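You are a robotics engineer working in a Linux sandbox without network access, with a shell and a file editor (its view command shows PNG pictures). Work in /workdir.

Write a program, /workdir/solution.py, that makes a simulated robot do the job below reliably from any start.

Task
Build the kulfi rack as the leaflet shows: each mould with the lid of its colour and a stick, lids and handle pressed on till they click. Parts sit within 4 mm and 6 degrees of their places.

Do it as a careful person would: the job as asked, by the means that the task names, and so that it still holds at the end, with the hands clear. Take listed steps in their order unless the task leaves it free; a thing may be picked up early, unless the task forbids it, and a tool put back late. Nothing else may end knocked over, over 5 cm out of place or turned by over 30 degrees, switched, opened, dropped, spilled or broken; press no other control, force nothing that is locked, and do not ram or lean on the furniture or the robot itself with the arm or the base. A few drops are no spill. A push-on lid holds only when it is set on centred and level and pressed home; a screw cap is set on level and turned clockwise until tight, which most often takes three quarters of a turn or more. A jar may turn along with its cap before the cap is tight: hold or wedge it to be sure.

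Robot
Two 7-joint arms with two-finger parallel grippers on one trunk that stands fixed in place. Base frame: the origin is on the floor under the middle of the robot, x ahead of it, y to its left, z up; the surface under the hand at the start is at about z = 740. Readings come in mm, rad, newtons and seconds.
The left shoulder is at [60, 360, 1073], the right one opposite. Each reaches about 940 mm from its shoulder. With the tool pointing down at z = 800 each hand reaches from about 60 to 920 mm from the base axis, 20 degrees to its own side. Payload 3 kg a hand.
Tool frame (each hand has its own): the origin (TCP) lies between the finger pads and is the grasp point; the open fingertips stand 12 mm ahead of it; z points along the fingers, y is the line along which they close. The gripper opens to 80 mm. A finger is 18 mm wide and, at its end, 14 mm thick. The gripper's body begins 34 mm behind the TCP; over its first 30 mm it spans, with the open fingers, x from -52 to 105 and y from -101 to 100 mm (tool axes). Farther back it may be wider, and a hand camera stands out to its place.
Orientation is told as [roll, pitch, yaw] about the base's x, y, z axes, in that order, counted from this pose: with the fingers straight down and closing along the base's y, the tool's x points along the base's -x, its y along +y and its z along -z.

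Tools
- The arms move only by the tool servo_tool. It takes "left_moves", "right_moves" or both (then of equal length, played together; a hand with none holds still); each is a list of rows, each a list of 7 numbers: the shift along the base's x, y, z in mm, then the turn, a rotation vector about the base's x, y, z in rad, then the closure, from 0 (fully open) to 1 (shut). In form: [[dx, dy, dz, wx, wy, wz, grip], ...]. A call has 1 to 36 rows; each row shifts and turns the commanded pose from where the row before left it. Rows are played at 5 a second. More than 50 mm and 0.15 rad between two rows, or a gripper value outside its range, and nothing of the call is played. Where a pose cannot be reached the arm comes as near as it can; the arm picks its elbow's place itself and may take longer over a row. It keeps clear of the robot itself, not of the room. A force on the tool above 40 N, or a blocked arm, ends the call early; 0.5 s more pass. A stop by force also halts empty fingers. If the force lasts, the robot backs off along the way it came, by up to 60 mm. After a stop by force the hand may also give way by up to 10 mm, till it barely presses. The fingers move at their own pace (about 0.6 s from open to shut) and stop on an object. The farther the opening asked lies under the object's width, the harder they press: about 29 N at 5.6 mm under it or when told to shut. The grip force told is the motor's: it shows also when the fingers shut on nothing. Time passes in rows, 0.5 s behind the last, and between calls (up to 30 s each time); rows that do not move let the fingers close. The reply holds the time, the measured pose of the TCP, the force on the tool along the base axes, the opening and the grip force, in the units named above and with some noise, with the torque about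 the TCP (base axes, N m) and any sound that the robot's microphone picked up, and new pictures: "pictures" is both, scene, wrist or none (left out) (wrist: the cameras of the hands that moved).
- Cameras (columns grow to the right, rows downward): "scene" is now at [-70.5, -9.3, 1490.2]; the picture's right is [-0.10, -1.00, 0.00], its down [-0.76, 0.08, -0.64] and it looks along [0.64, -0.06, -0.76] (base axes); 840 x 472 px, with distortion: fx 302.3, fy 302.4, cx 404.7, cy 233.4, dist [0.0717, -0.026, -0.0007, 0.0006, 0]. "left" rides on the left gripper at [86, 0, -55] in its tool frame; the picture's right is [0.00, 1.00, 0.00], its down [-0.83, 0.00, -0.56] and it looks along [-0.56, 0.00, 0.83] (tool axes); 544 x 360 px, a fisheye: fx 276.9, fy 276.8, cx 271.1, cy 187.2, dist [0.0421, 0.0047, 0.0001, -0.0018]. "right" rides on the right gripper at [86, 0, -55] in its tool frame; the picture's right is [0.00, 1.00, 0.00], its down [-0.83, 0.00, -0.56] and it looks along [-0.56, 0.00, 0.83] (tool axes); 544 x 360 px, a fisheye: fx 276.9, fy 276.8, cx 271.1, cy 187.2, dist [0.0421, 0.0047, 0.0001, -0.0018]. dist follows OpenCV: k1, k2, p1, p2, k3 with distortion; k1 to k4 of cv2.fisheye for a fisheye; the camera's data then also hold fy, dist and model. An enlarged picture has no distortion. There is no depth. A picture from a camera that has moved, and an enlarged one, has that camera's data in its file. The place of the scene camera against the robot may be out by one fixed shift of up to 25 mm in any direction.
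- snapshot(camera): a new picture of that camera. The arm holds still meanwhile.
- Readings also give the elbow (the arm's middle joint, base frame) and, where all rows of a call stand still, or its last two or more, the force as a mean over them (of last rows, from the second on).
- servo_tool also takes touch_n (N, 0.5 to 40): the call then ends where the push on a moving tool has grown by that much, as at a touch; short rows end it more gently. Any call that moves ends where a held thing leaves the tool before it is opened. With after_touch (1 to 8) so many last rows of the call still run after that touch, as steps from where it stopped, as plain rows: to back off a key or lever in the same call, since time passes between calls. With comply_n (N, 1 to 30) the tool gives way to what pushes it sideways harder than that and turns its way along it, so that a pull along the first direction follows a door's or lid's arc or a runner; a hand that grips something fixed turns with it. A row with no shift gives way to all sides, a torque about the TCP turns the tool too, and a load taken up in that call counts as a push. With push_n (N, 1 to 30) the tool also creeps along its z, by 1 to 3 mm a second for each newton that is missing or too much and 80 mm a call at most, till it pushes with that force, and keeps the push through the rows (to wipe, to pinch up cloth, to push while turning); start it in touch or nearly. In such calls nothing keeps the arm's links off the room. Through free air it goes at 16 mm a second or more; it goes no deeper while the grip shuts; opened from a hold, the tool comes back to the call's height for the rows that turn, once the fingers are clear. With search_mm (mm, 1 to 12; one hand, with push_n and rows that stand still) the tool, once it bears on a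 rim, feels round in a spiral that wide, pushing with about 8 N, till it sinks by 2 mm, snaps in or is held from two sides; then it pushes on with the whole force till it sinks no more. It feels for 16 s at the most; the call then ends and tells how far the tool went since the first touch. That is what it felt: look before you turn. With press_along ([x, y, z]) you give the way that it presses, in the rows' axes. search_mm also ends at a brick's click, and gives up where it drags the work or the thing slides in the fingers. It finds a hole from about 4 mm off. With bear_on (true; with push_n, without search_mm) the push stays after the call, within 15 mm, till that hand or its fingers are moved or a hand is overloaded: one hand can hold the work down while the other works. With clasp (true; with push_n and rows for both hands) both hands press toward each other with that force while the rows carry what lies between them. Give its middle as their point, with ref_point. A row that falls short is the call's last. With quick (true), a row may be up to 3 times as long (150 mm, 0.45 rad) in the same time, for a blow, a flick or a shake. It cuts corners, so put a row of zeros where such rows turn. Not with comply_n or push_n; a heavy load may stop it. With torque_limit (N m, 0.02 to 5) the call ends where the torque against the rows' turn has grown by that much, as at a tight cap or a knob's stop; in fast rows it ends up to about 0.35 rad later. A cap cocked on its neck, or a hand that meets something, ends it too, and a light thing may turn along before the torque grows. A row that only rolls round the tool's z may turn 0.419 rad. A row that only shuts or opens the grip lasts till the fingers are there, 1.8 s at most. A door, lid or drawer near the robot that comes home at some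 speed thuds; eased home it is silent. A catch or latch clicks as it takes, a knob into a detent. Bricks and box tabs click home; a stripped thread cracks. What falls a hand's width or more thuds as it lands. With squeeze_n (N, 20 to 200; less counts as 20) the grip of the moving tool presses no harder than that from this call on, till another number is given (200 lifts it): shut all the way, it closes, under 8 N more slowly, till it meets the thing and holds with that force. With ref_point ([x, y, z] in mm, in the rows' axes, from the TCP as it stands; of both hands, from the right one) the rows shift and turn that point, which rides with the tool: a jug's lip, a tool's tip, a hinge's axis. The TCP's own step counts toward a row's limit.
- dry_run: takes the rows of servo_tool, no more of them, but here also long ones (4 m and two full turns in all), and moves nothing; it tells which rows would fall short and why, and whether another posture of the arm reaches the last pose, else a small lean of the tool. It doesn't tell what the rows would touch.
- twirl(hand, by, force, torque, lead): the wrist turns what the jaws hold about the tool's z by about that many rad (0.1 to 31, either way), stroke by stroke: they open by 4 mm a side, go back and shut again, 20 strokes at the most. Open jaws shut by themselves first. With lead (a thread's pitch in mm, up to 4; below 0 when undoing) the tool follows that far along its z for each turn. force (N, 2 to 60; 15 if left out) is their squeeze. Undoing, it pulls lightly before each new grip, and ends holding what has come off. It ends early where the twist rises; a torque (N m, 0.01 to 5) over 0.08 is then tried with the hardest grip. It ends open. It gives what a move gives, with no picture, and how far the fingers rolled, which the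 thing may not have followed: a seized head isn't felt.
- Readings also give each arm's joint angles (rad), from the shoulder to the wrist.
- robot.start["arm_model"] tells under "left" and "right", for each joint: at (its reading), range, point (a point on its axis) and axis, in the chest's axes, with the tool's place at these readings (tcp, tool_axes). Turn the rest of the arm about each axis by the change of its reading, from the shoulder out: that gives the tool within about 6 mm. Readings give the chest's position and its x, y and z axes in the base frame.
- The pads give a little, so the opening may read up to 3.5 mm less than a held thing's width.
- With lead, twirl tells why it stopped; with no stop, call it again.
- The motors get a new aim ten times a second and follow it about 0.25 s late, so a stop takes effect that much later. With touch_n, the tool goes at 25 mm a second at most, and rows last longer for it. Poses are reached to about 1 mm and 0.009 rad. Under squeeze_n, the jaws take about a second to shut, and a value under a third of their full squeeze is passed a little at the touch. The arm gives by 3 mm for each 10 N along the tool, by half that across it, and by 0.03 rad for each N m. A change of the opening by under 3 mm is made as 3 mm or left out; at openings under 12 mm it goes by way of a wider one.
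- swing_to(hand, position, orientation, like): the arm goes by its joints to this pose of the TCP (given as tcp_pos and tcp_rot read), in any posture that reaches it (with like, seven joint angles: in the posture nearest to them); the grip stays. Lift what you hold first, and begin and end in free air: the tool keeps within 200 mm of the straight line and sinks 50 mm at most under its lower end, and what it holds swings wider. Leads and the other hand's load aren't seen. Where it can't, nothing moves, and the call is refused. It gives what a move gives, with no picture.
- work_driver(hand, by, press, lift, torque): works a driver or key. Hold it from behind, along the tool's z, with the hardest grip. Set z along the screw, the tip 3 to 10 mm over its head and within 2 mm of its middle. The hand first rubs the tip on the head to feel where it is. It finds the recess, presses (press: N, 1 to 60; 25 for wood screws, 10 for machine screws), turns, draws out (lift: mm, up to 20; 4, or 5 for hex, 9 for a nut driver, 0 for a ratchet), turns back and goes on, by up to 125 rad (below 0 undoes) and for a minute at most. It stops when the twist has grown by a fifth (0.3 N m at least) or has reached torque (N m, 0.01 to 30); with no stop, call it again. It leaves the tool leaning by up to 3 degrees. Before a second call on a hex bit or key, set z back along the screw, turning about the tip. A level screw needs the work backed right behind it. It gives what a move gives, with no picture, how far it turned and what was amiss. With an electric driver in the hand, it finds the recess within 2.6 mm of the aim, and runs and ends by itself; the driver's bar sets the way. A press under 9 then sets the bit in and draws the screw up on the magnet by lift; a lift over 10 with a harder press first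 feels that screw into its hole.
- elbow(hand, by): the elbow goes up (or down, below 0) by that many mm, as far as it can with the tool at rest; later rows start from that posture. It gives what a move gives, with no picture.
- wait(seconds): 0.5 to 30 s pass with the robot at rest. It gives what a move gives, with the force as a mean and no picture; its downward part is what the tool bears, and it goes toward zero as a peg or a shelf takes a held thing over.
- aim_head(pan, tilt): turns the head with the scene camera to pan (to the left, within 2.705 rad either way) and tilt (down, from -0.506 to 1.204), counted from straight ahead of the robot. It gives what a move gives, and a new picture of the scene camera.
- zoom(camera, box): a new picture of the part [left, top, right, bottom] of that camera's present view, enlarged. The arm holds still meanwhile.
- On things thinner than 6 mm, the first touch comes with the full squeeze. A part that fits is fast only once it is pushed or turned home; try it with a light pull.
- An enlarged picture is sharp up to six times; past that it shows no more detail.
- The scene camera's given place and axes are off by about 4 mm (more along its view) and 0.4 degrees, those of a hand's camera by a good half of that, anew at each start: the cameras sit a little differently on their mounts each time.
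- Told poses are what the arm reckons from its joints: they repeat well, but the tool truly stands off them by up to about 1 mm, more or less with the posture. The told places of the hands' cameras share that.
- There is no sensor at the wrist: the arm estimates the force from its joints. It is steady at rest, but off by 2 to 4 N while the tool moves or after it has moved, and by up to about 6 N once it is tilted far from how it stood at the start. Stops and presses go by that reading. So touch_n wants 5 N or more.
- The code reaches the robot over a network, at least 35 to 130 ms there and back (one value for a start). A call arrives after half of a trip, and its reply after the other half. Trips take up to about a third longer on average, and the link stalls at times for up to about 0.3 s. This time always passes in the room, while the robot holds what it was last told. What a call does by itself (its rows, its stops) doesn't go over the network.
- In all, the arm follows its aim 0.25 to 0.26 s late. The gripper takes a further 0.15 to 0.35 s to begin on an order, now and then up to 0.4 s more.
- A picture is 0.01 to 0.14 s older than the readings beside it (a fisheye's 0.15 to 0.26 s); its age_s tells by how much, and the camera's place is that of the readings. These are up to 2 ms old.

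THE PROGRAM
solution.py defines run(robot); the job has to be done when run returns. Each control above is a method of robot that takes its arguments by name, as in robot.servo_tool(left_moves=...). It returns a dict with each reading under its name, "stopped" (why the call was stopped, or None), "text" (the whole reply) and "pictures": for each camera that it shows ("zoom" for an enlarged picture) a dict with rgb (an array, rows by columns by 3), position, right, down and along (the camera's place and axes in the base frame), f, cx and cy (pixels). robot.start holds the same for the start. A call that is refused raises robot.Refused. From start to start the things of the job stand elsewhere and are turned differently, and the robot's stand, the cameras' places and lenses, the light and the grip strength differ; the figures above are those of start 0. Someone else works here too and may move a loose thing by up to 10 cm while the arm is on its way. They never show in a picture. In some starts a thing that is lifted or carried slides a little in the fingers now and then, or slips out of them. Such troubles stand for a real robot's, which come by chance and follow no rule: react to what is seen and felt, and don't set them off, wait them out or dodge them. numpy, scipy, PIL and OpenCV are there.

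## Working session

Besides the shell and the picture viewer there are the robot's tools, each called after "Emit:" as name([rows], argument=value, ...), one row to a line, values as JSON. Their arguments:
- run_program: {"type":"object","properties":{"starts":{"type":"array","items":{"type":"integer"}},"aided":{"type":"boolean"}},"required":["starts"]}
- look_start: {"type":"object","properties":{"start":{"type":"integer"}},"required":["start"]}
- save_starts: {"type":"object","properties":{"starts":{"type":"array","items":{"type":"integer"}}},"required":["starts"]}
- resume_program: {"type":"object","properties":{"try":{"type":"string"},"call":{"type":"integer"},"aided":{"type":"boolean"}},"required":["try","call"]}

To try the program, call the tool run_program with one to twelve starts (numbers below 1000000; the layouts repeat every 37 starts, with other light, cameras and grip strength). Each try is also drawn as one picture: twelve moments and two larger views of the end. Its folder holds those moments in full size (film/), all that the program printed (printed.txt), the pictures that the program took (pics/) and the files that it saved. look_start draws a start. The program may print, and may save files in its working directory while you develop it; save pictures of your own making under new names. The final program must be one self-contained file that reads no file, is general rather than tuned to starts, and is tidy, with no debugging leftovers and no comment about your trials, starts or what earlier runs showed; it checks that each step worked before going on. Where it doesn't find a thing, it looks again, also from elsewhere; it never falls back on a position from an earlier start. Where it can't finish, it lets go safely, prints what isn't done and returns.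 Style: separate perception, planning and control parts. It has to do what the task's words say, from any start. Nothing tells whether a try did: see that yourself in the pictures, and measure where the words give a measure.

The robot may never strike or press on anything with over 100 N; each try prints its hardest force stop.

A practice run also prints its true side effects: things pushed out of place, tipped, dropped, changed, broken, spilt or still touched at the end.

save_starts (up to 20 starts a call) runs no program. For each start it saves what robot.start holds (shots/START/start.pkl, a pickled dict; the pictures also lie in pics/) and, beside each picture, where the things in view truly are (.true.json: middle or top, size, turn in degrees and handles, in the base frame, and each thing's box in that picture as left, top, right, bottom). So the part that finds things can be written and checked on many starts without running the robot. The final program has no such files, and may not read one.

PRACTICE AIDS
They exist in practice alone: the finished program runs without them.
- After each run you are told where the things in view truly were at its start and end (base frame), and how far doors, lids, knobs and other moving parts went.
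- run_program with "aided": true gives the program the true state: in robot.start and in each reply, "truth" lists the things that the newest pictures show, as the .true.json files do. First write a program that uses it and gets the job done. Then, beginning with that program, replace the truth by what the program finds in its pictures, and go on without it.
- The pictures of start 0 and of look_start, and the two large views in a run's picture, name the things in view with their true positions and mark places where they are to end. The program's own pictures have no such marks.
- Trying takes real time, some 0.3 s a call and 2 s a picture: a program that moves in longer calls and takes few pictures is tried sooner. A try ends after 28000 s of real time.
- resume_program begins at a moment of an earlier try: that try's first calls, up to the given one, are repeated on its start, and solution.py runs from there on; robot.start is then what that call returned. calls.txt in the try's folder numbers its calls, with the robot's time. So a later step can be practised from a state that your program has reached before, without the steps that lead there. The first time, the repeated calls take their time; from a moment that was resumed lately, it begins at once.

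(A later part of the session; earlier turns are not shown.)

```bash
cd /workdir; sed -n 310,472p src/d_plan.py
```

```text
    @functools.cache
    def likely_takeover(self, grip):
        """The first takeover, if the part sits a little toward the fingertips as it mostly does."""
        return next(self.takeovers(grip, make_pose((0, 0, 4)) @ np.linalg.inv(grip.pose)))


LAST_RESORT = 35    # the cost of a way to take a part that will hardly bring it to its seat
STICK_WIDTH = 4.9
FROM_THE_TOP = range(-56, 57, 7)
FROM_THE_SIDE = (*range(-91, -56, 7), *range(63, 92, 7))
BY_THE_FOOT = (-112, -105, -98, -91, -84, 98, 105)
ALL_ROUND = (*range(-140, -69, 14), *range(84, 141, 14))
POST_WAIST = [(0, -3, 34), (0, 3, 34)]
BAR = [(-40, 0, BAR_HEIGHT), (40, 0, BAR_HEIGHT)]
SOCKET = [(PIN_PLACES[1], 0, 1), (PIN_PLACES[1], 0, 21)]

POSTS = Kind(
    POST,
    grips_on_axis(POST, 4, 2, 16, 12, 28, ALL_ROUND, passes=True, cost=5)
    + grips_on_axis(POST, 26, 17, 47, 18, 32, ALL_ROUND, passes=True, cost=15)
    + grips_on_axis(POST, 40, 17, 47, 18, 36, FROM_THE_TOP)
    + grips_on_axis(POST, 61, 49, 65, 8, 24, range(-56, 57, 14), cost=12)
    + [grip for aside, turn in itertools.product((0, -4.5, 4.5), (-np.pi / 2, np.pi / 2))
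       for grip in grips_on(POST, make_pose((aside, 0, 34), (turn, 0, 0)), POST_WAIST, 68, 80, [0],
                            passes=True, cost=15 + abs(aside))],
    spins(7.5), [POST_STANDING, POST_LYING], depth=16, hover=45)
DECKS = Kind(
    DECK,
    [grip for x in (0, -54, 54)
     for grip in grips_on(DECK, upright(x, 0, 4, np.pi / 2), [(x, 0, 0), (x, 0, 5)], 14.3, 30,
                          np.arange(-35, 36, 3.5), slants=True, cost=abs(x) / 3)],
    spins(180), [DECK_FLAT], depth=18, hover=50)
MOULDS = Kind(
    MOULD,
    grips_on_axis(MOULD, 36, 0, 58, 35, 58, BY_THE_FOOT, passes=True, cost=10)
    + grips_on_axis(MOULD, 74, 60, 85, 41, 62, FROM_THE_TOP, shallow=8)
    + grips_on_axis(MOULD, 74, 60, 85, 41, 62, FROM_THE_SIDE, shallow=8, cost=LAST_RESORT),
    spins(7.5), [MOULD_STANDING, MOULD_LYING], depth=53, hover=85)
LIDS = Kind(
    LID,
    grips_on_axis(LID, 6, 0, 11, 47, 64, range(-119, 120, 7))
    + grips_on_axis(LID, 6, 0, 11, 47, 64, range(152, 209, 7), passes=True),
    spins(7.5), [LID_FLAT], depth=8, hover=50, slack=4, snaps=True)
STICKS = Kind(
    STICK,
    grips_on_axis(STICK, 117, 0, 125, STICK_WIDTH, 22)
    + grips_on_axis(STICK, 75, 0, 125, STICK_WIDTH, 22, range(-91, 92, 14), cost=25),
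    np.vstack([spins(7.5), spins(7.5) @ make_pose((0, 0, 125), (np.pi, 0, 0))]),
    [STICK_LYING], depth=91, hover=125, slack=8)
HANDLES = Kind(
    HANDLE,
    grips_on(HANDLE, upright(0, 0, BAR_HEIGHT), BAR, 15.3, 36, (-14, -7, 0, 7, 14), (-24, 24))
    + grips_on(HANDLE, upright(0, 0, BAR_HEIGHT), BAR, 15.3, 30, (-14, 0, 14),
               (-90, -82, -68, -54, -40, 40, 54, 68, 82, 90))
    + [grip for turn in (-np.pi / 2, np.pi / 2)
       for grip in grips_on(HANDLE, upright(PIN_PLACES[1], 0, 12, turn), SOCKET, 17.6, 34,
                            (-105, -90, -75, 75, 90, 105))],
    spins(180), [HANDLE_STANDING, HANDLE_LYING], depth=14, hover=45, slack=7, snaps=True)
KINDS = {kind.shape: kind for kind in (POSTS, DECKS, MOULDS, LIDS, STICKS, HANDLES)}


@dataclass
class Reach:
    """A tool pose at a part, the way by which the open hand leaves, and the part's spin."""
    cost: float
    tool: np.ndarray
    way: np.ndarray
    spin: np.ndarray


def way_in(thing, reach):
    """The pose from which a hand closes in on a part, and the one from which it looks first."""
    level = reach.tool[2, 3]
    clear = max(thing.points[:, 2].max() - level, 0) + 22 if reach.way is UP else SWEEP
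    entry = shifted(reach.tool, clear * reach.way)
    return entry, raised(entry, max(level + 45 + 0.45 * span_of(thing) - entry[2, 3], 0))


def spun_tools(side, kind, pose, tool_in_part):
    """The tool's poses for all spins of a part at this pose, and their strain, also lifted."""
    tools = pose @ kind.spins @ tool_in_part
    costs = np.maximum(strain(side, tools), strain(side, raised(tools, 90)))
    if kind.shape.round:
        costs[abs(tools[:, 2, 1]) > 0.08] = np.inf
    sight = unit(tools[:, :3, :3] @ HAND_CAMERA + 40 * UP)
    return costs + excess((0.5 - sight[:, 2]) / 0.17), tools


def reach_for(side, grip, obstacles, cost, tool, spin):
    """The reach at this tool pose, by the less crowded of the ways that are open to it."""
    along = -tool[:3, 2]
    ways = [along] if abs(tool[2, 1]) > 0.45 else [UP, along][:1 + grip.slants]
    costs = [cost + obstacles.crowding(side, tool, grip.opening, way) + 3 * (way is not UP)
             for way in ways]
    return Reach(min(costs), tool, ways[np.argmin(costs)], spin)


def plan_picks(side, kind, grip, pose, obstacles):
    """The reaches that take a part with this grip, the fingers clear of what it rests on."""
    def work_out(cost, tool, spin):
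        rise = unit(UP - tool[2, 1] * tool[:3, 1])
        lack = (0.5 if grip.width < 20 else 1.5) - plane_gaps(tool, grip.opening)[0]
        for height in max(lack, 0) / max(rise[2], 0.3) + np.arange(0, 9, 2):
            lifted = shifted(tool, height * rise)
            if obstacles.hand_gaps(lifted, grip.opening)[0] > 2:
                break
        bite = grip.bite(np.linalg.inv(pose @ spin) @ lifted)
        if bite < 0.6:
            return None
        return reach_for(side, grip, obstacles, cost + excess((7 - bite) / 1.7), lifted, spin)

    return best_first(zip(*spun_tools(side, kind, pose, grip.pose), kind.spins), work_out)


def plan_placings(side, kind, grip, hold, start, goal, obstacles):
    """The reaches that bring a part, held so, to its goal from this pose of the tool."""
    def work_out(cost, tool, spin):
        on_the_way = between(side, raised(start, 80), raised(tool, 60), (0.25, 0.5, 0.75))
        cost += min(strain(side, on_the_way).max(), 60) / 3
        return reach_for(side, grip, obstacles, cost, tool, spin)

    costs, tools = spun_tools(side, kind, goal, np.linalg.inv(hold))
    costs += abs(heading(side, tools) - heading(side, start))
    return best_first(zip(costs, tools, kind.spins), work_out)


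@dataclass
class Transfer:
    """A way to take a thing, and to bring it to a goal: its seat, or a place to put it aside."""
    cost: float
    thing: Thing
    side: str
    grip: Grip
    pick: Reach
    goal: np.ndarray = None
    place: Reach = None
    aside: bool = False

    @property
    def hold(self):
        return np.linalg.inv(self.pick.tool) @ self.thing.pose @ self.pick.spin


class Pickup:
    """Plans what can be done with a thing where it is. Grips that failed before cost more."""

    def __init__(self, thing, obstacles, failures):
        self.thing, self.kind = thing, KINDS[thing.shape]
        self.obstacles, self.failures = obstacles, failures
        self.taking = functools.cache(self._taking)
        self.options = [(grip.cost + self.least_strain(side, grip, thing.pose), side, grip)
                        for side in SIDES for grip in self.kind.grips]

    def least_strain(self, side, grip, pose):
        return spun_tools(side, self.kind, pose, grip.pose)[0].min()

    def _taking(self, side, grip):
        pick = next(plan_picks(side, self.kind, grip, self.thing.pose, self.obstacles), None)
        more = grip.cost + 8 * self.failures[self.thing, side, grip]
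        return pick and Transfer(pick.cost + more, self.thing, side, grip, pick)

    def takings(self):
```

```bash
cd /workdir; cat src/f_watch.py src/h_job.py
```

```text
# ======================================================================================
# Keeping track of the things
# ======================================================================================

SURE = 0.52         # the least quality of a fit that ends a first search
FOUND = 0.35        # the least quality that counts as seeing a thing where it should be
LIKELY = 0.2        # the least quality that is worth a closer look
SWEEPS = 4          # how often, in all, the whole table may be gone over with a hand's camera


class Observer:
    """Keeps the world up to date by taking the cameras to the things."""

    def __init__(self, robot, crew):
        self.robot, self.crew, self.world = robot, crew, crew.world
        self.head = Head(robot)
        self.searches, self.sweeps = Counter(), 0

    def blockers(self, thing):
        """What may hide some of this thing."""
        arm = self.crew.arm
        standing = self.world.blockers(thing, arm.part, *self.world.riders(thing))
        return standing + [arm.carried] * (arm.part not in (None, thing))

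    # ------------------------------------------------------------ the first overview

    def survey(self):
        self.crew.clear_view()
        if not any(self.sketch(self.head.turn(by)) for by in (0, 0.35, -0.35)):
            raise Setback("the deck, the base or the leaflet is not to be seen")
        self.world.mark_out()
        deck, = self.world.all_of(DECK)
        for side in nearest_first(deck.middle)[::-1]:
            self.calibrate(side, deck)
        self.measure_leaflet()
        self.review([thing for thing in self.world.things if thing.is_loose and thing is not deck])

    def sketch(self, whole):
        """Fills the world from the scene camera; tells whether it shows the main things."""
        world, deck = self.world, Thing("deck", DECK, ON_TABLE)
        world.things.clear()
        fits = find(whole, deck, STANCES[DECK][0], (550, 50), 600, height=25)
        if not fits:
            return False
        deck.pose = facing_away(fits[0].pose)
        views = self.table_views(deck.pose)
        fit = measure(views[1:2], deck, ray_freedom(deck, views[1]))
        error = TABLE + DECK_STAND[2] - fit.pose[2, 3]
        self.head.shift += error * UP
        whole, *views = [self.head.view(view.picture) for view in (whole, *views)]
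        tray = upright(*fit.pose[:2, 3], TABLE, yaw_of(fit.pose))
        world.add("tray", TRAY, tray)
        world.add("deck", DECK, tray @ make_pose(DECK_STAND))
        world.add("handle", HANDLE, tray @ make_pose(HANDLE_STAND))

        base = world.add("base", BASE, tray @ make_pose((0, 160, 0)))
        self.discover(base, views[1:2], 200)
        base.pose = facing_away(base.pose)
        leaflet = world.add("leaflet", LEAFLET, base.pose @ make_pose((-50, 130, 0)))
        self.discover(leaflet, [whole], 220)
        world.add("prop", LEAFLET_PROP, leaflet.pose)
        world.wall = find_wall(views[2], leaflet.pose)

        holder = world.add("holder", HOLDER, base.pose)
        for name, shape, stands in (("post", POST, POST_STANDS), ("stick", STICK, STICK_STANDS)):
            for stand in stands:
                world.add(name, shape, holder.pose @ make_pose(stand), carrier=holder)
        self.discover(holder, views, 560)
        for (name, shape), colour in itertools.product((("mould", MOULD), ("lid", LID)),
                                                       MOULD_PLACES):
            self.discover(world.add(f"{colour} {name}", shape, base.pose, colour), views, 600)
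        return fit.quality > FOUND and not base.lost and not leaflet.lost

    def table_views(self, tray):
        """Enlarged pictures of the table left of, behind and right of the tray."""
        return [self.head.look(carry(tray, spread(along, (-130, 480), (-10, 120))))
                for along in ((-520, -40), (-260, 260), (40, 520))]

    def discover(self, thing, views, radius):
        """Looks for a thing, standing as it does at the start, within a radius of its pose."""
        whole, others = self.world.assembly(thing), self.blockers(thing)
        fits = best_of(fit for view in views for fit in find(
            view, whole, STANCES[thing.shape][0], thing.pose[:3, 3], radius, others))
        if fits and fits[0].quality > LIKELY:
            self.world.move(thing, fits[0].pose)
        else:
            thing.lost_at = thing.middle

    def calibrate(self, side, deck):
        """Looks at the deck from several sides, to learn how a hand's camera sits.

        This also tells how far off the scene camera has seen everything.
        """
        arm, eyes, sightings = self.crew.take(side), [], []
        while len(sightings) < 4 and self.look_out(deck.middle, eyes, side):
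            view = arm.look(deck.points, 20)
            eyes.append(view.eye)
            guess = replace(deck, pose=sightings[-1][1]) if sightings else deck
            reach = 8 if sightings else 28
            freedom = Freedom(guess.pose, (reach, reach, 6 * bool(sightings), 0, 0, 0.02),
                              (40, 40, 8, 0.01, 0.02, 0.1))
            fit = measure([view], guess, freedom, self.blockers(deck))
            if fit.quality > 0.5:
                sightings.append((view, fit.pose))
        if len(sightings) > 1:
            arm.correction, pose = calibrate(sightings, deck.pose[2, 3])
            shift = pose[:3, 3] - deck.pose[:3, 3]
            self.head.shift += shift
            self.world.shift(shift)
            deck.pose = pose

    def measure_leaflet(self):
        """Measures the leaflet from over the base, since the hands will work close to it."""
        (base,), (leaflet,), (prop,) = map(self.world.all_of, (BASE, LEAFLET, LEAFLET_PROP))
        views = []
        while len(views) < 3 and self.look_out(base.middle, [view.eye for view in views]):
            views.append(self.crew.arm.look())
        if views:
            fit = measure(views, leaflet, resting_freedom(leaflet, 30), self.blockers(leaflet), 8)
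            if fit.quality > SURE:
                leaflet.pose = prop.pose = fit.pose

    # ------------------------------------------------------------ looking closely

    def look_out(self, point, eyes=(), side=None):
        """Takes a hand to where its camera sees a point, from another side than these eyes."""
        arm = self.crew.arm
        if side or arm.part:
            sides = {side or arm.side: 0}
        else:
            sides = {other: 5 * (other != arm.side) for other in SIDES}
        blockers = [thing for thing in self.world.blockers(arm.part)
                    if np.linalg.norm(thing.middle - point) > 15]
        lookouts = plan_lookouts(point, sides, self.crew.obstacles(), blockers, eyes, FULL_OPENING,
                                 arm.load)
        for lookout in itertools.islice(lookouts, 12):
            arm = self.crew.take(lookout.side)
            if self.crew.can_travel(lookout.tool):
                arm.withdraw()
                arm.opening = arm.opening if arm.part else FULL_OPENING
                self.crew.travel(lookout.tool)
                return True
        return False

    def in_sight(self, thing):
        view = self.crew.arm.outlook()
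        return (np.linalg.norm(thing.middle - view.eye) < 380
                and view.shows(view.project(thing.points), 12).all()
                and hidden_share(view, thing, self.blockers(thing)) < 0.15)

    def sight(self, thing, reach, view=None, focus=None):
        """Measures a thing that should be within reach of its pose, or notes that it is missing."""
        whole = self.world.assembly(thing)
        view = view or self.crew.arm.look(whole.points, reach + 2)
        fit = measure([view], whole, standing_freedom(whole, reach, focus), self.blockers(thing))
        if fit.quality < FOUND:
            thing.miss()
            raise Setback(f"the {thing.name} is not where it was")
        self.world.move(thing, fit.pose)

    def review(self, things):
        """Measures these things one by one, always the nearest next."""
        things = [thing for thing in things if not thing.lost]
        while things:
            tool = self.crew.arm.pose[:3, 3]
            things.sort(key=lambda it: (not self.in_sight(it), np.linalg.norm(it.middle - tool)))
            thing = things.pop(0)
            if self.in_sight(thing) or self.look_out(thing.middle):
                with contextlib.suppress(Setback):
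                    self.sight(thing, 13)

    def measure_ahead(self, bearer, spot):
        """Measures a bearer that will hardly show past the part that it is to bear."""
        if self.look_out(spot, side=self.crew.arm.side):
            self.sight(bearer, 6)

    def measure_hold(self, views):
        """Measures how the held part sits between the fingers."""
        arm, others = self.crew.arm, self.blockers(self.crew.arm.part)
        fit, wider = [measure(views, replace(arm.part, pose=arm.pose @ hold),
                              held_freedom(arm.pose, slide), others, tries=5)
                      for hold, slide in ((arm.hold, 1), (arm.first_hold, 3))]
        if wider.support > 1.45 * fit.support:
            fit = wider
        if fit.quality < FOUND:
            raise Setback(f"the {arm.part.name} does not show between the fingers")
        arm.hold = np.linalg.inv(arm.pose) @ fit.pose

    def look_at_hold(self):
        """Measures the hold by as much of the held part as the camera shows."""
        arm = self.crew.arm
        points, view = arm.carried.points, arm.outlook()
        near = np.linalg.norm(points - arm.pose[:3, 3], axis=1) < 50
        self.measure_hold([arm.look(points[near | view.shows(view.project(points), 20)])])

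    def line_up(self, bearers, spots):
        """Measures the held part and the things that are to bear it in the same pictures."""
        arm, views = self.crew.arm, []
        for bearer, spot in zip(bearers, spots):
            held, below = arm.carried.points, bearer.points
            views.append(arm.look(np.vstack([
                held[np.linalg.norm((held - spot)[:, :2], axis=1) < 60],
                below[np.linalg.norm(below - spot, axis=1) < 45]])))
        self.measure_hold(views)
        for bearer, spot, view in zip(bearers, spots, views):
            if view.shows(view.project(spot)):
                self.sight(bearer, 8, view, spot)

    def check_rack(self):
        """Makes sure that the rack has not been moved, by the part of it that shows best."""
        view, parts = self.crew.arm.outlook(), self.world.riders(*self.world.all_of(BASE))
        hidden = [hidden_share(view, part, self.blockers(part)) for part in parts]
        if min(hidden) < 0.3:
            self.sight(parts[np.argmin(hidden)], 8)

    def sees_in_place(self, thing):
        """Whether the hand's camera shows a thing at its pose."""
        view = self.crew.arm.look(thing.points)
        fit = measure([view], thing, seated_freedom(thing), self.blockers(thing))
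        return fit.quality > FOUND and thing.is_at(fit.pose)

    # ------------------------------------------------------------ searching

    def find_missing(self):
        """Searches for the missing things, and then checks what they may have knocked against."""
        while missing := [thing for thing in self.world.things
                          if thing.lost_at is not None and self.searches[thing] < 2]:
            thing = min(missing, key=lambda it: it.carrier is not None)
            self.searches[thing] += 1
            places, last_try = [thing.middle, thing.lost_at], self.searches[thing] == 2
            if self.locate(thing, FOUND if last_try or thing.shape is HOLDER else SURE):
                del self.searches[thing]
                if np.linalg.norm(thing.middle - places[0]) > 10:
                    self.review(self.world.loose_near([*places, thing.middle], thing,
                                                      self.crew.arm.part))
            elif last_try:
                for rider in self.world.riders(thing):
                    rider.carrier = None

    def locate(self, thing, enough):
        """Searches for a thing till two views from different sides agree on it well enough."""
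        call(self.robot, "wait", seconds=2)
        whole = self.world.assembly(thing)
        for view, centre, radius in self.search_views(thing.lost_at):
            others = self.blockers(thing)
            for fit in guess(view, whole, STANCES[thing.shape], centre, radius, others)[:2]:
                if fit.quality > LIKELY:
                    fit = self.inspect(thing, fit)
                if fit.quality > enough and not is_taken(replace(thing, pose=fit.pose), others):
                    if not thing.is_at(fit.pose):
                        thing.carrier = None
                    self.world.move(thing, fit.pose)
                    return True
        return False

    def search_views(self, place):
        """Yields views with the circle to search in each: at the place first, then everywhere."""
        eyes, place = [], np.r_[place[:2], TABLE + 20]
        while len(eyes) < 3 and self.look_out(place, eyes):
            view = self.crew.arm.look()
            eyes.append(view.eye)
            yield view, place, 150 + 40 * len(eyes)
        if not self.crew.arm.part:
            self.crew.park()
            for view in self.table_views(self.world.all_of(TRAY)[0].pose):
                yield view, place, 700
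        if self.sweeps < SWEEPS:
            self.sweeps += 1
            for centre in filter(self.look_out, self.world.grid(place, 170)):
                yield self.crew.arm.look(), centre, 190

    def inspect(self, thing, fit):
        """Checks a guess by close views from two sides; a thin stick, from three."""
        whole = replace(self.world.assembly(thing), pose=fit.pose)
        views, others = [], self.blockers(thing)
        while (len(views) < 2 + (thing.shape is STICK)
               and self.look_out(whole.middle, [view.eye for view in views])):
            views.append(self.crew.arm.look(whole.points, 25))
            if len(views) == 1:
                fit = measure(views, whole, standing_freedom(whole, 16), others)
                whole = replace(whole, pose=fit.pose)
                if vetted(fit, views, whole, others).quality < LIKELY:
                    return Fit(fit.pose)
        return confirm(views, whole, others) if views else Fit(fit.pose)


# ======================================================================================
# The job
# ======================================================================================

EASY = 60       # the highest cost of a transfer that is taken without looking for a better way
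STROKES = 10    # the most that are made with a rake before it is put back


@dataclass(eq=False)
class Seat:
    """A place for a part, with the things that fit it and the one that was put there.

    It lies on its supports (things or other seats), that far off their middle and at that height.
    """
    name: str
    kind: Kind
    choices: list
    supports: list
    height: float
    offset: tuple = (0, 0)
    part: Thing = None
    patience: int = 10

    @property
    def bearers(self):
        return [it.part if isinstance(it, Seat) else it for it in self.supports]

    @property
    def ready(self):
        """Whether the bearers are known to be in place."""
        return all(it and not it.lost and (it.carrier or it.shape not in KINDS)
                   for it in self.bearers)

    def spots(self):
        """Where each bearer meets the part."""
        spots = [it.middle + facing_away(it.pose)[:3, :2] @ self.offset for it in self.bearers]
        return [np.r_[spot[:2], TABLE + self.height + self.kind.depth] for spot in spots]

    def pose(self):
        spots = self.spots()
        dx, dy, _ = spots[1] - spots[0] if len(spots) > 1 else self.bearers[0].pose[:3, 0]
        return upright(*np.mean(spots, 0)[:2], TABLE + self.height, np.arctan2(dy, dx))


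def leaflet_steps(world):
    """The seats of each step of the leaflet."""
    posts = [Seat(f"{side} post", POSTS, world.all_of(POST), world.all_of(BASE), 10, (x, 0))
             for side, x in zip(SIDES, PIN_PLACES)]
    deck = Seat("deck", DECKS, world.all_of(DECK), posts, 58)
    moulds, lids, sticks = [], [], []
    for colour, x in MOULD_PLACES.items():
        moulds += [Seat(f"{colour} mould", MOULDS, world.all_of(MOULD, colour), [deck], 10, (x, 0))]
        lids += [Seat(f"{colour} lid", LIDS, world.all_of(LID, colour), moulds[-1:], 87.5)]
        sticks += [Seat(f"{colour} stick", STICKS, world.all_of(STICK), lids[-1:], 15)]
    handle = Seat("handle", HANDLES, world.all_of(HANDLE), [deck], 63)
    return [posts, [deck], moulds, lids, sticks, [handle]]


def holder_seat(stick):
    """The place in the holder where this stick stands."""
    holder = stick.carrier
    offset = (stick.middle - holder.middle) @ facing_away(holder.pose)[:3, :2]
    return Seat("holder", replace(STICKS, depth=35, hover=70), [stick], [holder], 8, offset)


class Builder:
    """Takes the parts to their seats, step by step, and tries again what did not work."""

    def __init__(self, robot):
        self.world = World()
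        self.crew = Crew(robot, self.world)
        self.observer = Observer(robot, self.crew)
        self.handler = Handler(self.crew, self.observer)
        self.steps, self.failures = [], Counter()

    @property
    def seats(self):
        return list(itertools.chain(*self.steps))

    def build(self):
        self.observer.survey()
        self.steps = leaflet_steps(self.world)
        while seats := self.due_seats():
            seats = [seat for seat in seats if seat.patience > 0 and seat.ready]
            if not seats:
                raise Setback("the next step can't be done")
            self.attempt(seats)

    def due_seats(self):
        """The empty seats of the first step that is not done, once all things are looked for."""
        with contextlib.suppress(Setback):
            self.observer.find_missing()
        for seat in self.seats:
            if seat.part and not seat.part.carrier:
                seat.part = None
        empty = [[seat for seat in step if not seat.part] for step in self.steps]
        return next(filter(None, empty), [])

    def attempt(self, seats):
        """Tries to bring one part to one of these seats, or nearer to that."""
        seat, plan = seats[0], None
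        try:
            if choice := self.choose(seats):
                seat, plan = choice
                self.transfer(seat, plan)
            else:
                thing, plan = self.choose_rake(seats)
                self.rake_out(thing, plan)
        except Setback as why:
            print(f"{seat.name}: {why}")
            if plan and not isinstance(why, Slip):
                self.failures[plan.thing, plan.side, plan.grip] += 1
            self.handler.free_hand()
        seat.patience -= 1

    def transfer(self, seat, plan):
        if seat.kind is HANDLES and not plan.aside:
            self.observer.measure_ahead(seat.bearers[0], seat.spots()[0])
        self.handler.pick(plan)
        if plan.grip.passes:
            self.handler.hand_over()
        if plan.aside:
            self.handler.put_down(plan.goal)
        else:
            self.handler.put_in(seat)

    def rake_out(self, thing, plan):
        """Borrows a stick to draw a thing to where it can be taken."""
        rake = plan.thing
        home = next((seat for seat in self.seats if seat.part is rake), None) or holder_seat(rake)
        self.handler.pick(plan)
        for _ in range(STROKES):
            with trying(thing.name):
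                self.observer.find_missing()
                if (thing.lost or not self.handler.rake(thing)
                        or is_free(thing, self.crew.obstacles(thing))):
                    break
        self.handler.put_in(home)

    def finish(self):
        """Takes the hands away and tells what is left to do."""
        with contextlib.suppress(Setback):
            self.handler.free_hand()
            self.crew.park()
        undone = [seat.name for seat in self.seats if not seat.part]
        if undone or not self.steps:
            print("Not done:", ", ".join(undone) or "the whole rack")
        else:
            print("The rack is built.")

    # ------------------------------------------------------------ choosing

    def spares(self, seat):
        """The things that could go to a seat."""
        seated = [other.part for other in self.seats]
        return [thing for thing in seat.choices if thing not in seated and not thing.lost]

    def pickup(self, thing):
        return Pickup(thing, self.crew.obstacles(thing), self.failures)

    def transfers(self, seat, detours):
        """The transfers that serve a seat, the best first; with detours, also by way of a rest."""
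        plans = []
        for pickup in map(self.pickup, self.spares(seat)):
            plans += [pickup.transfers(seat.pose())]
            plans += [pickup.detours(self.world, seat.pose())] if detours else []
        return heapq.merge(*plans, key=by_cost)

    def choose(self, seats):
        """The first seat with an easy transfer; failing that, the first with any."""
        for detours, seat in itertools.product((False, True), seats):
            for plan in at_most(12, self.transfers(seat, detours)):
                if plan.cost > EASY and not detours:
                    break
                if self.can_do(plan):
                    return seat, plan
        return None

    def choose_rake(self, seats):
        """A part that lies where no hand can take it, and how to take a stick that gets it out."""
        sticks = [stick for stick in self.world.all_of(STICK) if stick.carrier and not stick.lost]
        for thing in dict.fromkeys(itertools.chain(*map(self.spares, seats))):
            for side in nearest_first(thing.middle) * can_be_raked(thing):
                plans = heapq.merge(*[self.pickup(it).takings() for it in sticks], key=by_cost)
                plans = at_most(6, (plan for plan in plans if plan.side == side))
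                for plan in at_most(1, filter(self.can_do, plans)):
                    if any(Raking(self.world, thing, plan.thing, side, plan.hold).series()):
                        return thing, plan
        self.crew.untwist()
        raise Setback("no part can be brought there")

    def can_do(self, plan):
        """Whether the arm reaches every pose of a transfer."""
        self.crew.take(plan.side)
        entry, lookout = way_in(plan.thing, plan.pick)
        onward = []
        if plan.place and not plan.grip.passes:
            above = raised(plan.place.tool, KINDS[plan.thing.shape].hover)
            load = replace(plan.thing, pose=plan.hold)
            onward = [*self.crew.route(entry, above, load, plan.thing), plan.place.tool]
        reached = self.crew.can_travel(lookout, entry, plan.pick.tool, entry, *onward)
        self.failures[plan.thing, plan.side, plan.grip] += 0.5 * (not reached)
        return reached


def run(robot):
    builder = Builder(robot)
    try:
        builder.build()
    except Setback as why:
        print("Giving up:", why)
    finally:
        builder.finish()
```

```bash
cd /workdir; cat src/c_find.py; grep -n "POST" src/a_geometry.py src/b_fit.py
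```

```text
# ======================================================================================
# Perception: finding a part anywhere in a picture
# ======================================================================================

@dataclass(eq=False)
class Stance:
    """A way for a part to rest, and the colours that it then shows.

    Each probe is (points of the part, colour, whether they should have it); no colour means the
    part's own. The part looks the same again after the given turn about the vertical. With no
    turn it is round, and its points are given with x toward the camera.
    """
    rest: np.ndarray
    probes: list
    turn: float = 0.0
    odds: float = 1.0       # below 1 for a stance that parts seldom have

    def at(self, height):
        """The same stance on something of this height."""
        return replace(self, rest=raised(self.rest, height))


def resting(shape, turn=(0, 0, 0)):
    """The pose of a shape that is turned so and rests on the table over the origin."""
    thing = Thing("", shape, make_pose(turn=turn))
    balls = thing.balls()
    lowest = (balls[:, 2] - balls[:, 3]).min() if any(turn) else 0
    return shifted(thing.pose, (*-thing.middle[:2], TABLE - lowest))


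def on_leaflet(xs, heights):
    return carry(LEAFLET_FACE, spread(xs, [0], heights))


def handle_tipped(angle):
    return Stance(resting(HANDLE, (angle * DEG, 0, 0)), [
        (spread((-36, -12, 12, 36), [0], [BAR_HEIGHT]), "red", True),
        (np.vstack([spread(PIN_PLACES, [0], (7, 15)), [(0, 0, BAR_HEIGHT)]]), "red", True),
        (spread((-60, 60), [0], [BAR_HEIGHT]), "red", False)], 2 * np.pi if angle else np.pi)


def stick_tipped(angle, turn=2 * np.pi, odds=0.8):
    return Stance(resting(STICK, (0, angle * DEG, 0)), [
        (spread([0], [0], (8, 62, 117)), "straw", True),
        (spread([0], [0], np.linspace(5, 120, 12)), "straw", True),
        (spread([0], [0], (-16, -9, 134, 141)), "straw", False)], turn, odds)


ON_TABLE = upright(0, 0, TABLE)
ON_SIDE = (0, np.pi / 2, 0)

DECK_FLAT = Stance(ON_TABLE, [
    (spread((-108, 0, 108), (-17, 17), [5]), "pale", True),
    (spread(MOULD_PLACES.values(), (-6, 6), [4]), "pale", False),
    (spread((-130, -54, 54, 130), (-19, 19), [5]), "pale", True),
    (np.vstack([spread((-100, 0, 100), (-38, 38), [3]), spread((-148, 148), (-15, 15), [3])]),
     "pale", False)], np.pi)
BASE_FLAT = Stance(ON_TABLE, [
    (spread((-100, 0, 100), (-30, 30), [10]), "pale", True),
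    (spread((-128, -81, -27, 27, 81, 128), (-28, 0, 28), [10]), "pale", True),
    (spread((-100, -35, 35, 100), (-53, 53), [8]), "pale", False),
    (spread((-150, 150), (-25, 25), [8]), "pale", False)], np.pi)
HOLDER_FULL = Stance(ON_TABLE, [
    *[(stand + spread([0], [0], (22, 29, 36)), "black", True) for stand in POST_STANDS],
    (spread((-58, -12, 0, 12, 58), (-12, 12), [37]), "black", False)], 2 * np.pi)
LEAFLET_STANDING = Stance(ON_TABLE, [
    (on_leaflet((-195, -10, 195), [6]), "pale", True),
    (spread((-190, -120, -40, 40, 120, 190), [-9], [0]), "pale", False),
    (on_leaflet((-200, 200), (25, 60, 100, 150, 220)), "pale", True),
    (np.vstack([on_leaflet((-224, 224), [4]), spread((-224, 224), [-3], [0])]), "pale", False)],
    2 * np.pi)
POST_STANDING = Stance(ON_TABLE, [
    (spread([6], (-4, 4), (22, 30, 38)), "black", True),
    (spread([0], (-17, 17), (22, 38)), "black", False)])
POST_LYING = Stance(resting(POST, ON_SIDE), [
    (spread([-3], (-3, 3), (21, 32, 43)), "black", True),
    (spread([0], (-17, 17), (21, 32, 43)), "black", False)], 2 * np.pi)
MOULD_STANDING = Stance(ON_TABLE, [
    (circle(11, 85, 9)[0], "", True),
    (np.array([(19, 0, 70), (16.5, 9.5, 70), (16.5, -9.5, 70)]), "", True),
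    (spread([16], (-5, 0, 5), (25, 42)), "", False),
    (np.vstack([spread((-8, 4), (-29, 29), [85]), [(-30, 0, 85)]]), "", False)])
MOULD_LYING = Stance(resting(MOULD, (0, np.pi / 2 - np.arctan(6.7 / 85), 0)), [
    (np.vstack([spread([-19], [0], (61, 69)), spread([-15], (-12, 12), (61, 69))]), "", True),
    (np.vstack([spread([-15], (-6, 0, 6), (8, 22, 36, 50)), [(-20, 0, 80)]]), "pale", True),
    (spread([0], (-31, 31), (20, 65)), "", False)], 2 * np.pi)
LID_FLAT = Stance(ON_TABLE, [
    (circle(17, 12, 9)[0], "", True),
    (np.vstack([spread((-8, 8), (-31, 31), [6]), [(31, 0, 0), (-31, 0, 12)]]), "", False)])
LID_OVERTURNED = Stance(resting(LID, (np.pi, 0, 0)), [
    (circle(17, 0, 9)[0], "", True),
    (np.vstack([spread((-8, 8), (-31, 31), [6]), [(33, 0, 12), (-31, 0, 0)]]), "", False)])
LID_ON_EDGE = Stance(resting(LID, ON_SIDE), [
    (np.vstack([spread([-12], (-17, 17), [6]), spread([-22], (-7, 7), [6])]), "", True),
    (np.vstack([spread([0], (-33, 33), [6]), spread([0], [0], (-26, 38))]), "", False)], 2 * np.pi)
STICK_LYING = stick_tipped(90, np.pi, 1.0)
HANDLE_STANDING, HANDLE_LYING = handle_tipped(0), handle_tipped(90)

# The stances in which each shape is looked for; the first is the one that it has at the start.
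STANCES = {
    BASE: [BASE_FLAT], HOLDER: [HOLDER_FULL], LEAFLET: [LEAFLET_STANDING], TRAY: [],
    DECK: [DECK_FLAT.at(DECK_STAND[2]), DECK_FLAT],
    POST: [POST_STANDING.at(8), POST_LYING],
    MOULD: [MOULD_STANDING, MOULD_LYING],
    LID: [LID_FLAT, LID_OVERTURNED, LID_ON_EDGE],
    STICK: [STICK_LYING, *map(stick_tipped, (60, 35))],
    HANDLE: [HANDLE_STANDING.at(HANDLE_STAND[2]), HANDLE_STANDING.at(40), HANDLE_LYING,
             HANDLE_LYING.at(14), *[handle_tipped(angle).at(4) for angle in (20, 40, 60, 75)]]}


def span_of(thing):
    """How far a thing reaches out sideways from its middle."""
    return np.linalg.norm((thing.points - thing.middle)[:, :2], axis=1).max()


def colour_score(view, stance, colour, x, y, yaw):
    """For each place and turn, how well the colours there match the stance's probes."""
    score, live = np.ones(len(x)), np.arange(len(x))
    for points, paint, wanted in stance.probes:
        cos, sin = np.cos(yaw[live, None]), np.sin(yaw[live, None])
        px, py, pz = carry(stance.rest, points).T
        world = np.stack(np.broadcast_arrays(x[live, None] + cos * px - sin * py,
                                             y[live, None] + sin * px + cos * py, pz), -1)
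        pixels = np.rint(view.project(world)).astype(int)
        shown = view.shows(pixels, 0)
        pixels[~shown] = 0
        share = view.paint(paint or colour)[pixels[..., 1], pixels[..., 0]]
        score[live] *= np.where(shown, share if wanted else 1 - share, 0.4 * (not wanted)).mean(1)
        live = live[score[live] > 0.15]
    return np.where(score > 0.15, score, 0)


def spot(view, thing, stance, centre, radius):
    """Yields the likeliest poses of a thing near the centre, judged by colour alone."""
    span = span_of(replace(thing, pose=stance.rest))
    step = 3.5 if span < 100 else 6.0
    x, y = np.mgrid[-radius:radius:step, -radius:radius:step].reshape(2, -1)
    x, y = np.array([x, y])[:, np.hypot(x, y) < radius] + np.array(centre)[:2, None]
    if stance.turn:
        yaws = np.arange(0, stance.turn, 1.2 * step / span)
        scores = np.array([colour_score(view, stance, thing.colour, x, y, np.full(len(x), yaw))
                           for yaw in yaws])
    else:
        yaws = np.arctan2(view.eye[1] - y, view.eye[0] - x)
        scores = colour_score(view, stance, thing.colour, x, y, yaws)[None]
    turns, places = np.nonzero(scores)
    scores = scores[turns, places]
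    x, y, yaws = x[places], y[places], yaws[turns if stance.turn else places]
    while scores.any():
        best = scores.argmax()
        yield scores[best], upright(x[best], y[best], 0, yaws[best]) @ stance.rest
        same = np.hypot(x - x[best], y - y[best]) < 20
        scores[same & (abs(wrap(yaws - yaws[best])) < np.pi / 2)] = 0


def resting_freedom(thing, reach, height=0.3):
    """Freedom of a thing that rests on something: it may lie off sideways and be turned."""
    spins = thing.shape.round and abs(thing.pose[2, 2]) > 0.98
    turn = 0 if spins else min(reach / span_of(thing), 0.3)
    return Freedom(make_pose(thing.middle), (reach, reach, height * (height > 2), 0, 0, turn),
                   (2 * reach, 2 * reach, height, 0.002, 0.002, 2 * turn + 1e-3))


def standing_freedom(thing, reach, focus=None):
    """The same for a known thing: a stick may lean, and a long part counts most at the focus."""
    if thing.shape is STICK and abs(thing.pose[2, 2]) > 0.9:
        return Freedom(make_pose(thing.middle - 45 * UP), (reach / 2, reach / 2, 0, 0.06, 0.06, 0),
                       (reach / 2.5, reach / 2.5, 0.3, 0.04, 0.04, 1e-3))
    if focus is not None and not thing.shape.round:
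        return Freedom(make_pose(focus), (reach, reach, 0, 0, 0, 0.02),
                       (2 * reach, 2 * reach, 0.3, 0.002, 0.002, 0.03))
    return resting_freedom(thing, reach)


def seated_freedom(thing):
    """Freedom of a thing that was just set down, and may stand high or lean."""
    freedom = standing_freedom(thing, 4)
    return replace(freedom, ranges=(4, 4, 4, *freedom.ranges[3:]),
                   sigmas=(4, 4, 2, 0.03, 0.03, freedom.sigmas[5]))


def held_freedom(tool, slide):
    """Freedom of a thing between the fingers: it may slide and swivel along the pads."""
    return Freedom(tool, np.array((4, 0, 7, 0, 0.12, 0)) * slide,
                   (1.5 * slide ** 2, 0.8, 1.5 * slide ** 2, 0.01 * slide, 0.05 * slide ** 2, 0.01))


def ray_freedom(thing, view):
    """Freedom of a thing whose distance from the camera is told by its size alone."""
    frame = shifted(view.pose, thing.middle - view.eye)
    return Freedom(frame, (4, 4, 35, 0, 0, 0), (20, 20, 60, 0.007, 0.007, 0.02))


def loose_freedom(thing, view):
    """Freedom of a thing that one view has shown, and that may lean or lie on something."""
    ray = unit(view.eye - thing.middle)
    across = unit(np.cross(thing.pose[:3, 2 if thing.shape.round else 0], ray))
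    frame = make_pose(thing.middle)
    frame[:3, :3] = np.c_[across, np.cross(ray, across), ray]
    if thing.shape is STICK:
        return Freedom(frame, (0, 20, 60, 0.8, 0, 0), (8, 40, 80, 1.0, 0.05, 0.2))
    dip = min(16 / thing.shape.radius, 0.4)
    return Freedom(frame, (0, 0, 20, dip, 0.25 * (not thing.shape.round), 0),
                   (8, 8, 25, 0.4, 0.05 if thing.shape.round else 0.4, 0.2))


def leaning_freedom(thing):
    """Freedom of a round part that may stand aslant."""
    return Freedom(make_pose(thing.middle), (14, 14, 0, 0.45, 0.45, 0), (15, 15, 3, 0.4, 0.4, 1e-3))


def hidden_share(view, thing, others):
    """How much of a thing's upper side lies behind other things or outside the view."""
    top = thing.points[thing.points[:, 2] >= np.median(thing.points[:, 2]) - 0.1][::3]
    return 1 - view.sees(top, others).mean()


def vetted(fit, views, thing, others):
    """The fit, counting for less if the thing's colour doesn't show or it is sunk in the table."""
    there, shares = replace(thing, pose=fit.pose), []
    if there.points[:, 2].min() < TABLE - 5:
        return Fit(fit.pose)
    if not len(thing.shape.marks):
        return fit
    marks = carry(fit.pose, thing.shape.marks)
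    for view in views:
        columns, rows = np.rint(view.project(marks[view.sees(marks, others)])).astype(int).T
        shares += list(view.paint(thing.shape.paint or thing.colour)[rows, columns])
    return replace(fit, quality=fit.quality * (min(np.mean(shares) / 0.3, 1) if shares else 0.5))


def is_taken(thing, others):
    """Whether another thing is known to be at this thing's place."""
    if thing.shape is STICK:
        return any(np.mean(cKDTree(other.points).query(thing.points)[0] < 8) > 0.5
                   for other in others if other.shape is STICK)
    return any(np.linalg.norm(other.middle - thing.middle) < 14 for other in others
               if other.shape is thing.shape or other.colour == thing.colour != "")


def coincides(view, stick, others):
    """Whether the view shows another stick where it would show this one, be it nearer or not."""
    rays, distance = unit(stick.points - view.eye), np.linalg.norm(stick.middle - view.eye)
    return any(np.mean(distance * cKDTree(unit(other.points - view.eye)).query(rays)[0] < 7) > 0.4
               for other in others if other.shape is stick.shape is STICK)


def find(view, thing, stance, centre, radius, others=(), height=0.3):
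    """Where the view may show the thing near the centre, the best fit first."""
    fits = []
    for colours, pose in itertools.islice(spot(view, thing, stance, centre, radius), 25):
        there = replace(thing, pose=pose)
        if len(fits) == 6 or any(fit.quality > 0.9 * colours ** 0.5 for fit in fits):
            break
        end_on = thing.shape is STICK and abs(unit(view.eye - there.middle) @ pose[:3, 2]) > 0.9
        known = is_taken(there, others) or coincides(view, there, others)
        if not (end_on or known) and hidden_share(view, there, others) < 0.6:
            freedom = resting_freedom(there, 10, height)
            fit = measure([view], there, freedom, others, tries=1 + (stance.turn > 0))
            fits.append(Fit(fit.pose, fit.quality * colours ** 0.5))
    return best_of(fits)


def best_of(fits):
    return sorted(fits, key=lambda fit: -fit.quality)


def guess(view, thing, stances, centre, radius, others):
    """Where the view may show a missing thing: near its last pose, or in any stance."""
    fits = [measure([view], thing, standing_freedom(thing, reach), others)
            for reach in (12, 110)[:1 + (not thing.shape.round)]]
    fits = [vetted(fit, [view], thing, others) for fit in fits
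            if not is_taken(replace(thing, pose=fit.pose), others)]
    for stance in stances:
        fits += [replace(fit, quality=fit.quality * stance.odds)
                 for fit in find(view, thing, stance, centre, radius, others)]
    fits = best_of(fits)
    guesses = [replace(thing, pose=fit.pose) for fit in fits]
    return [fit for n, fit in enumerate(fits) if not coincides(view, guesses[n], guesses[:n])]


def confirm(views, thing, others):
    """Fits a guess from the first view to all views: as it was if that holds, else freely."""
    freedoms = [standing_freedom(thing, 4), loose_freedom(thing, views[0])]
    if thing.shape.round and abs(thing.pose[2, 2]) > 0.7:
        freedoms.append(leaning_freedom(thing))
    rested, *freer = [vetted(measure(views, thing, freedom, others), views, thing, others)
                      for freedom in freedoms]
    freest = max(freer, key=lambda fit: fit.support)
    return freest if freest.support > 1.13 * max(rested.support, 0) else rested


def find_wall(view, leaflet):
    """The pale wall behind the leaflet, which stands where the table ends."""
    depths = np.arange(165, 305, 2)
    points = carry(leaflet, spread(np.arange(260, 331, 10), depths, [0]))
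    pixels = np.rint(view.project(points)).astype(int)
    shown = view.shows(pixels, 0)
    pixels[~shown] = 0
    pale = np.where(shown, view.paint("pale")[pixels[:, 1], pixels[:, 0]], 1)
    depth = depths[np.argmax(pale.reshape(-1, len(depths)).mean(0) > 0.5)]
    return leaflet @ make_pose((0, depth - 4, 0), (np.pi / 2, 0, 0))


src/a_geometry.py:210:POST_STANDS = spread((-36, 36), [0], [8])
src/a_geometry.py:221:POST = Shape([Lathe([(0, 4.8), (1.5, 6), (17, 6), (17.01, 8.9), (48.2, 8.9), (48.21, 4), (64, 4),
src/a_geometry.py:246:    + [Lathe([(0, 10), (10, 10)], [(10, 10)], at=stand) for stand in POST_STANDS], 3)
```

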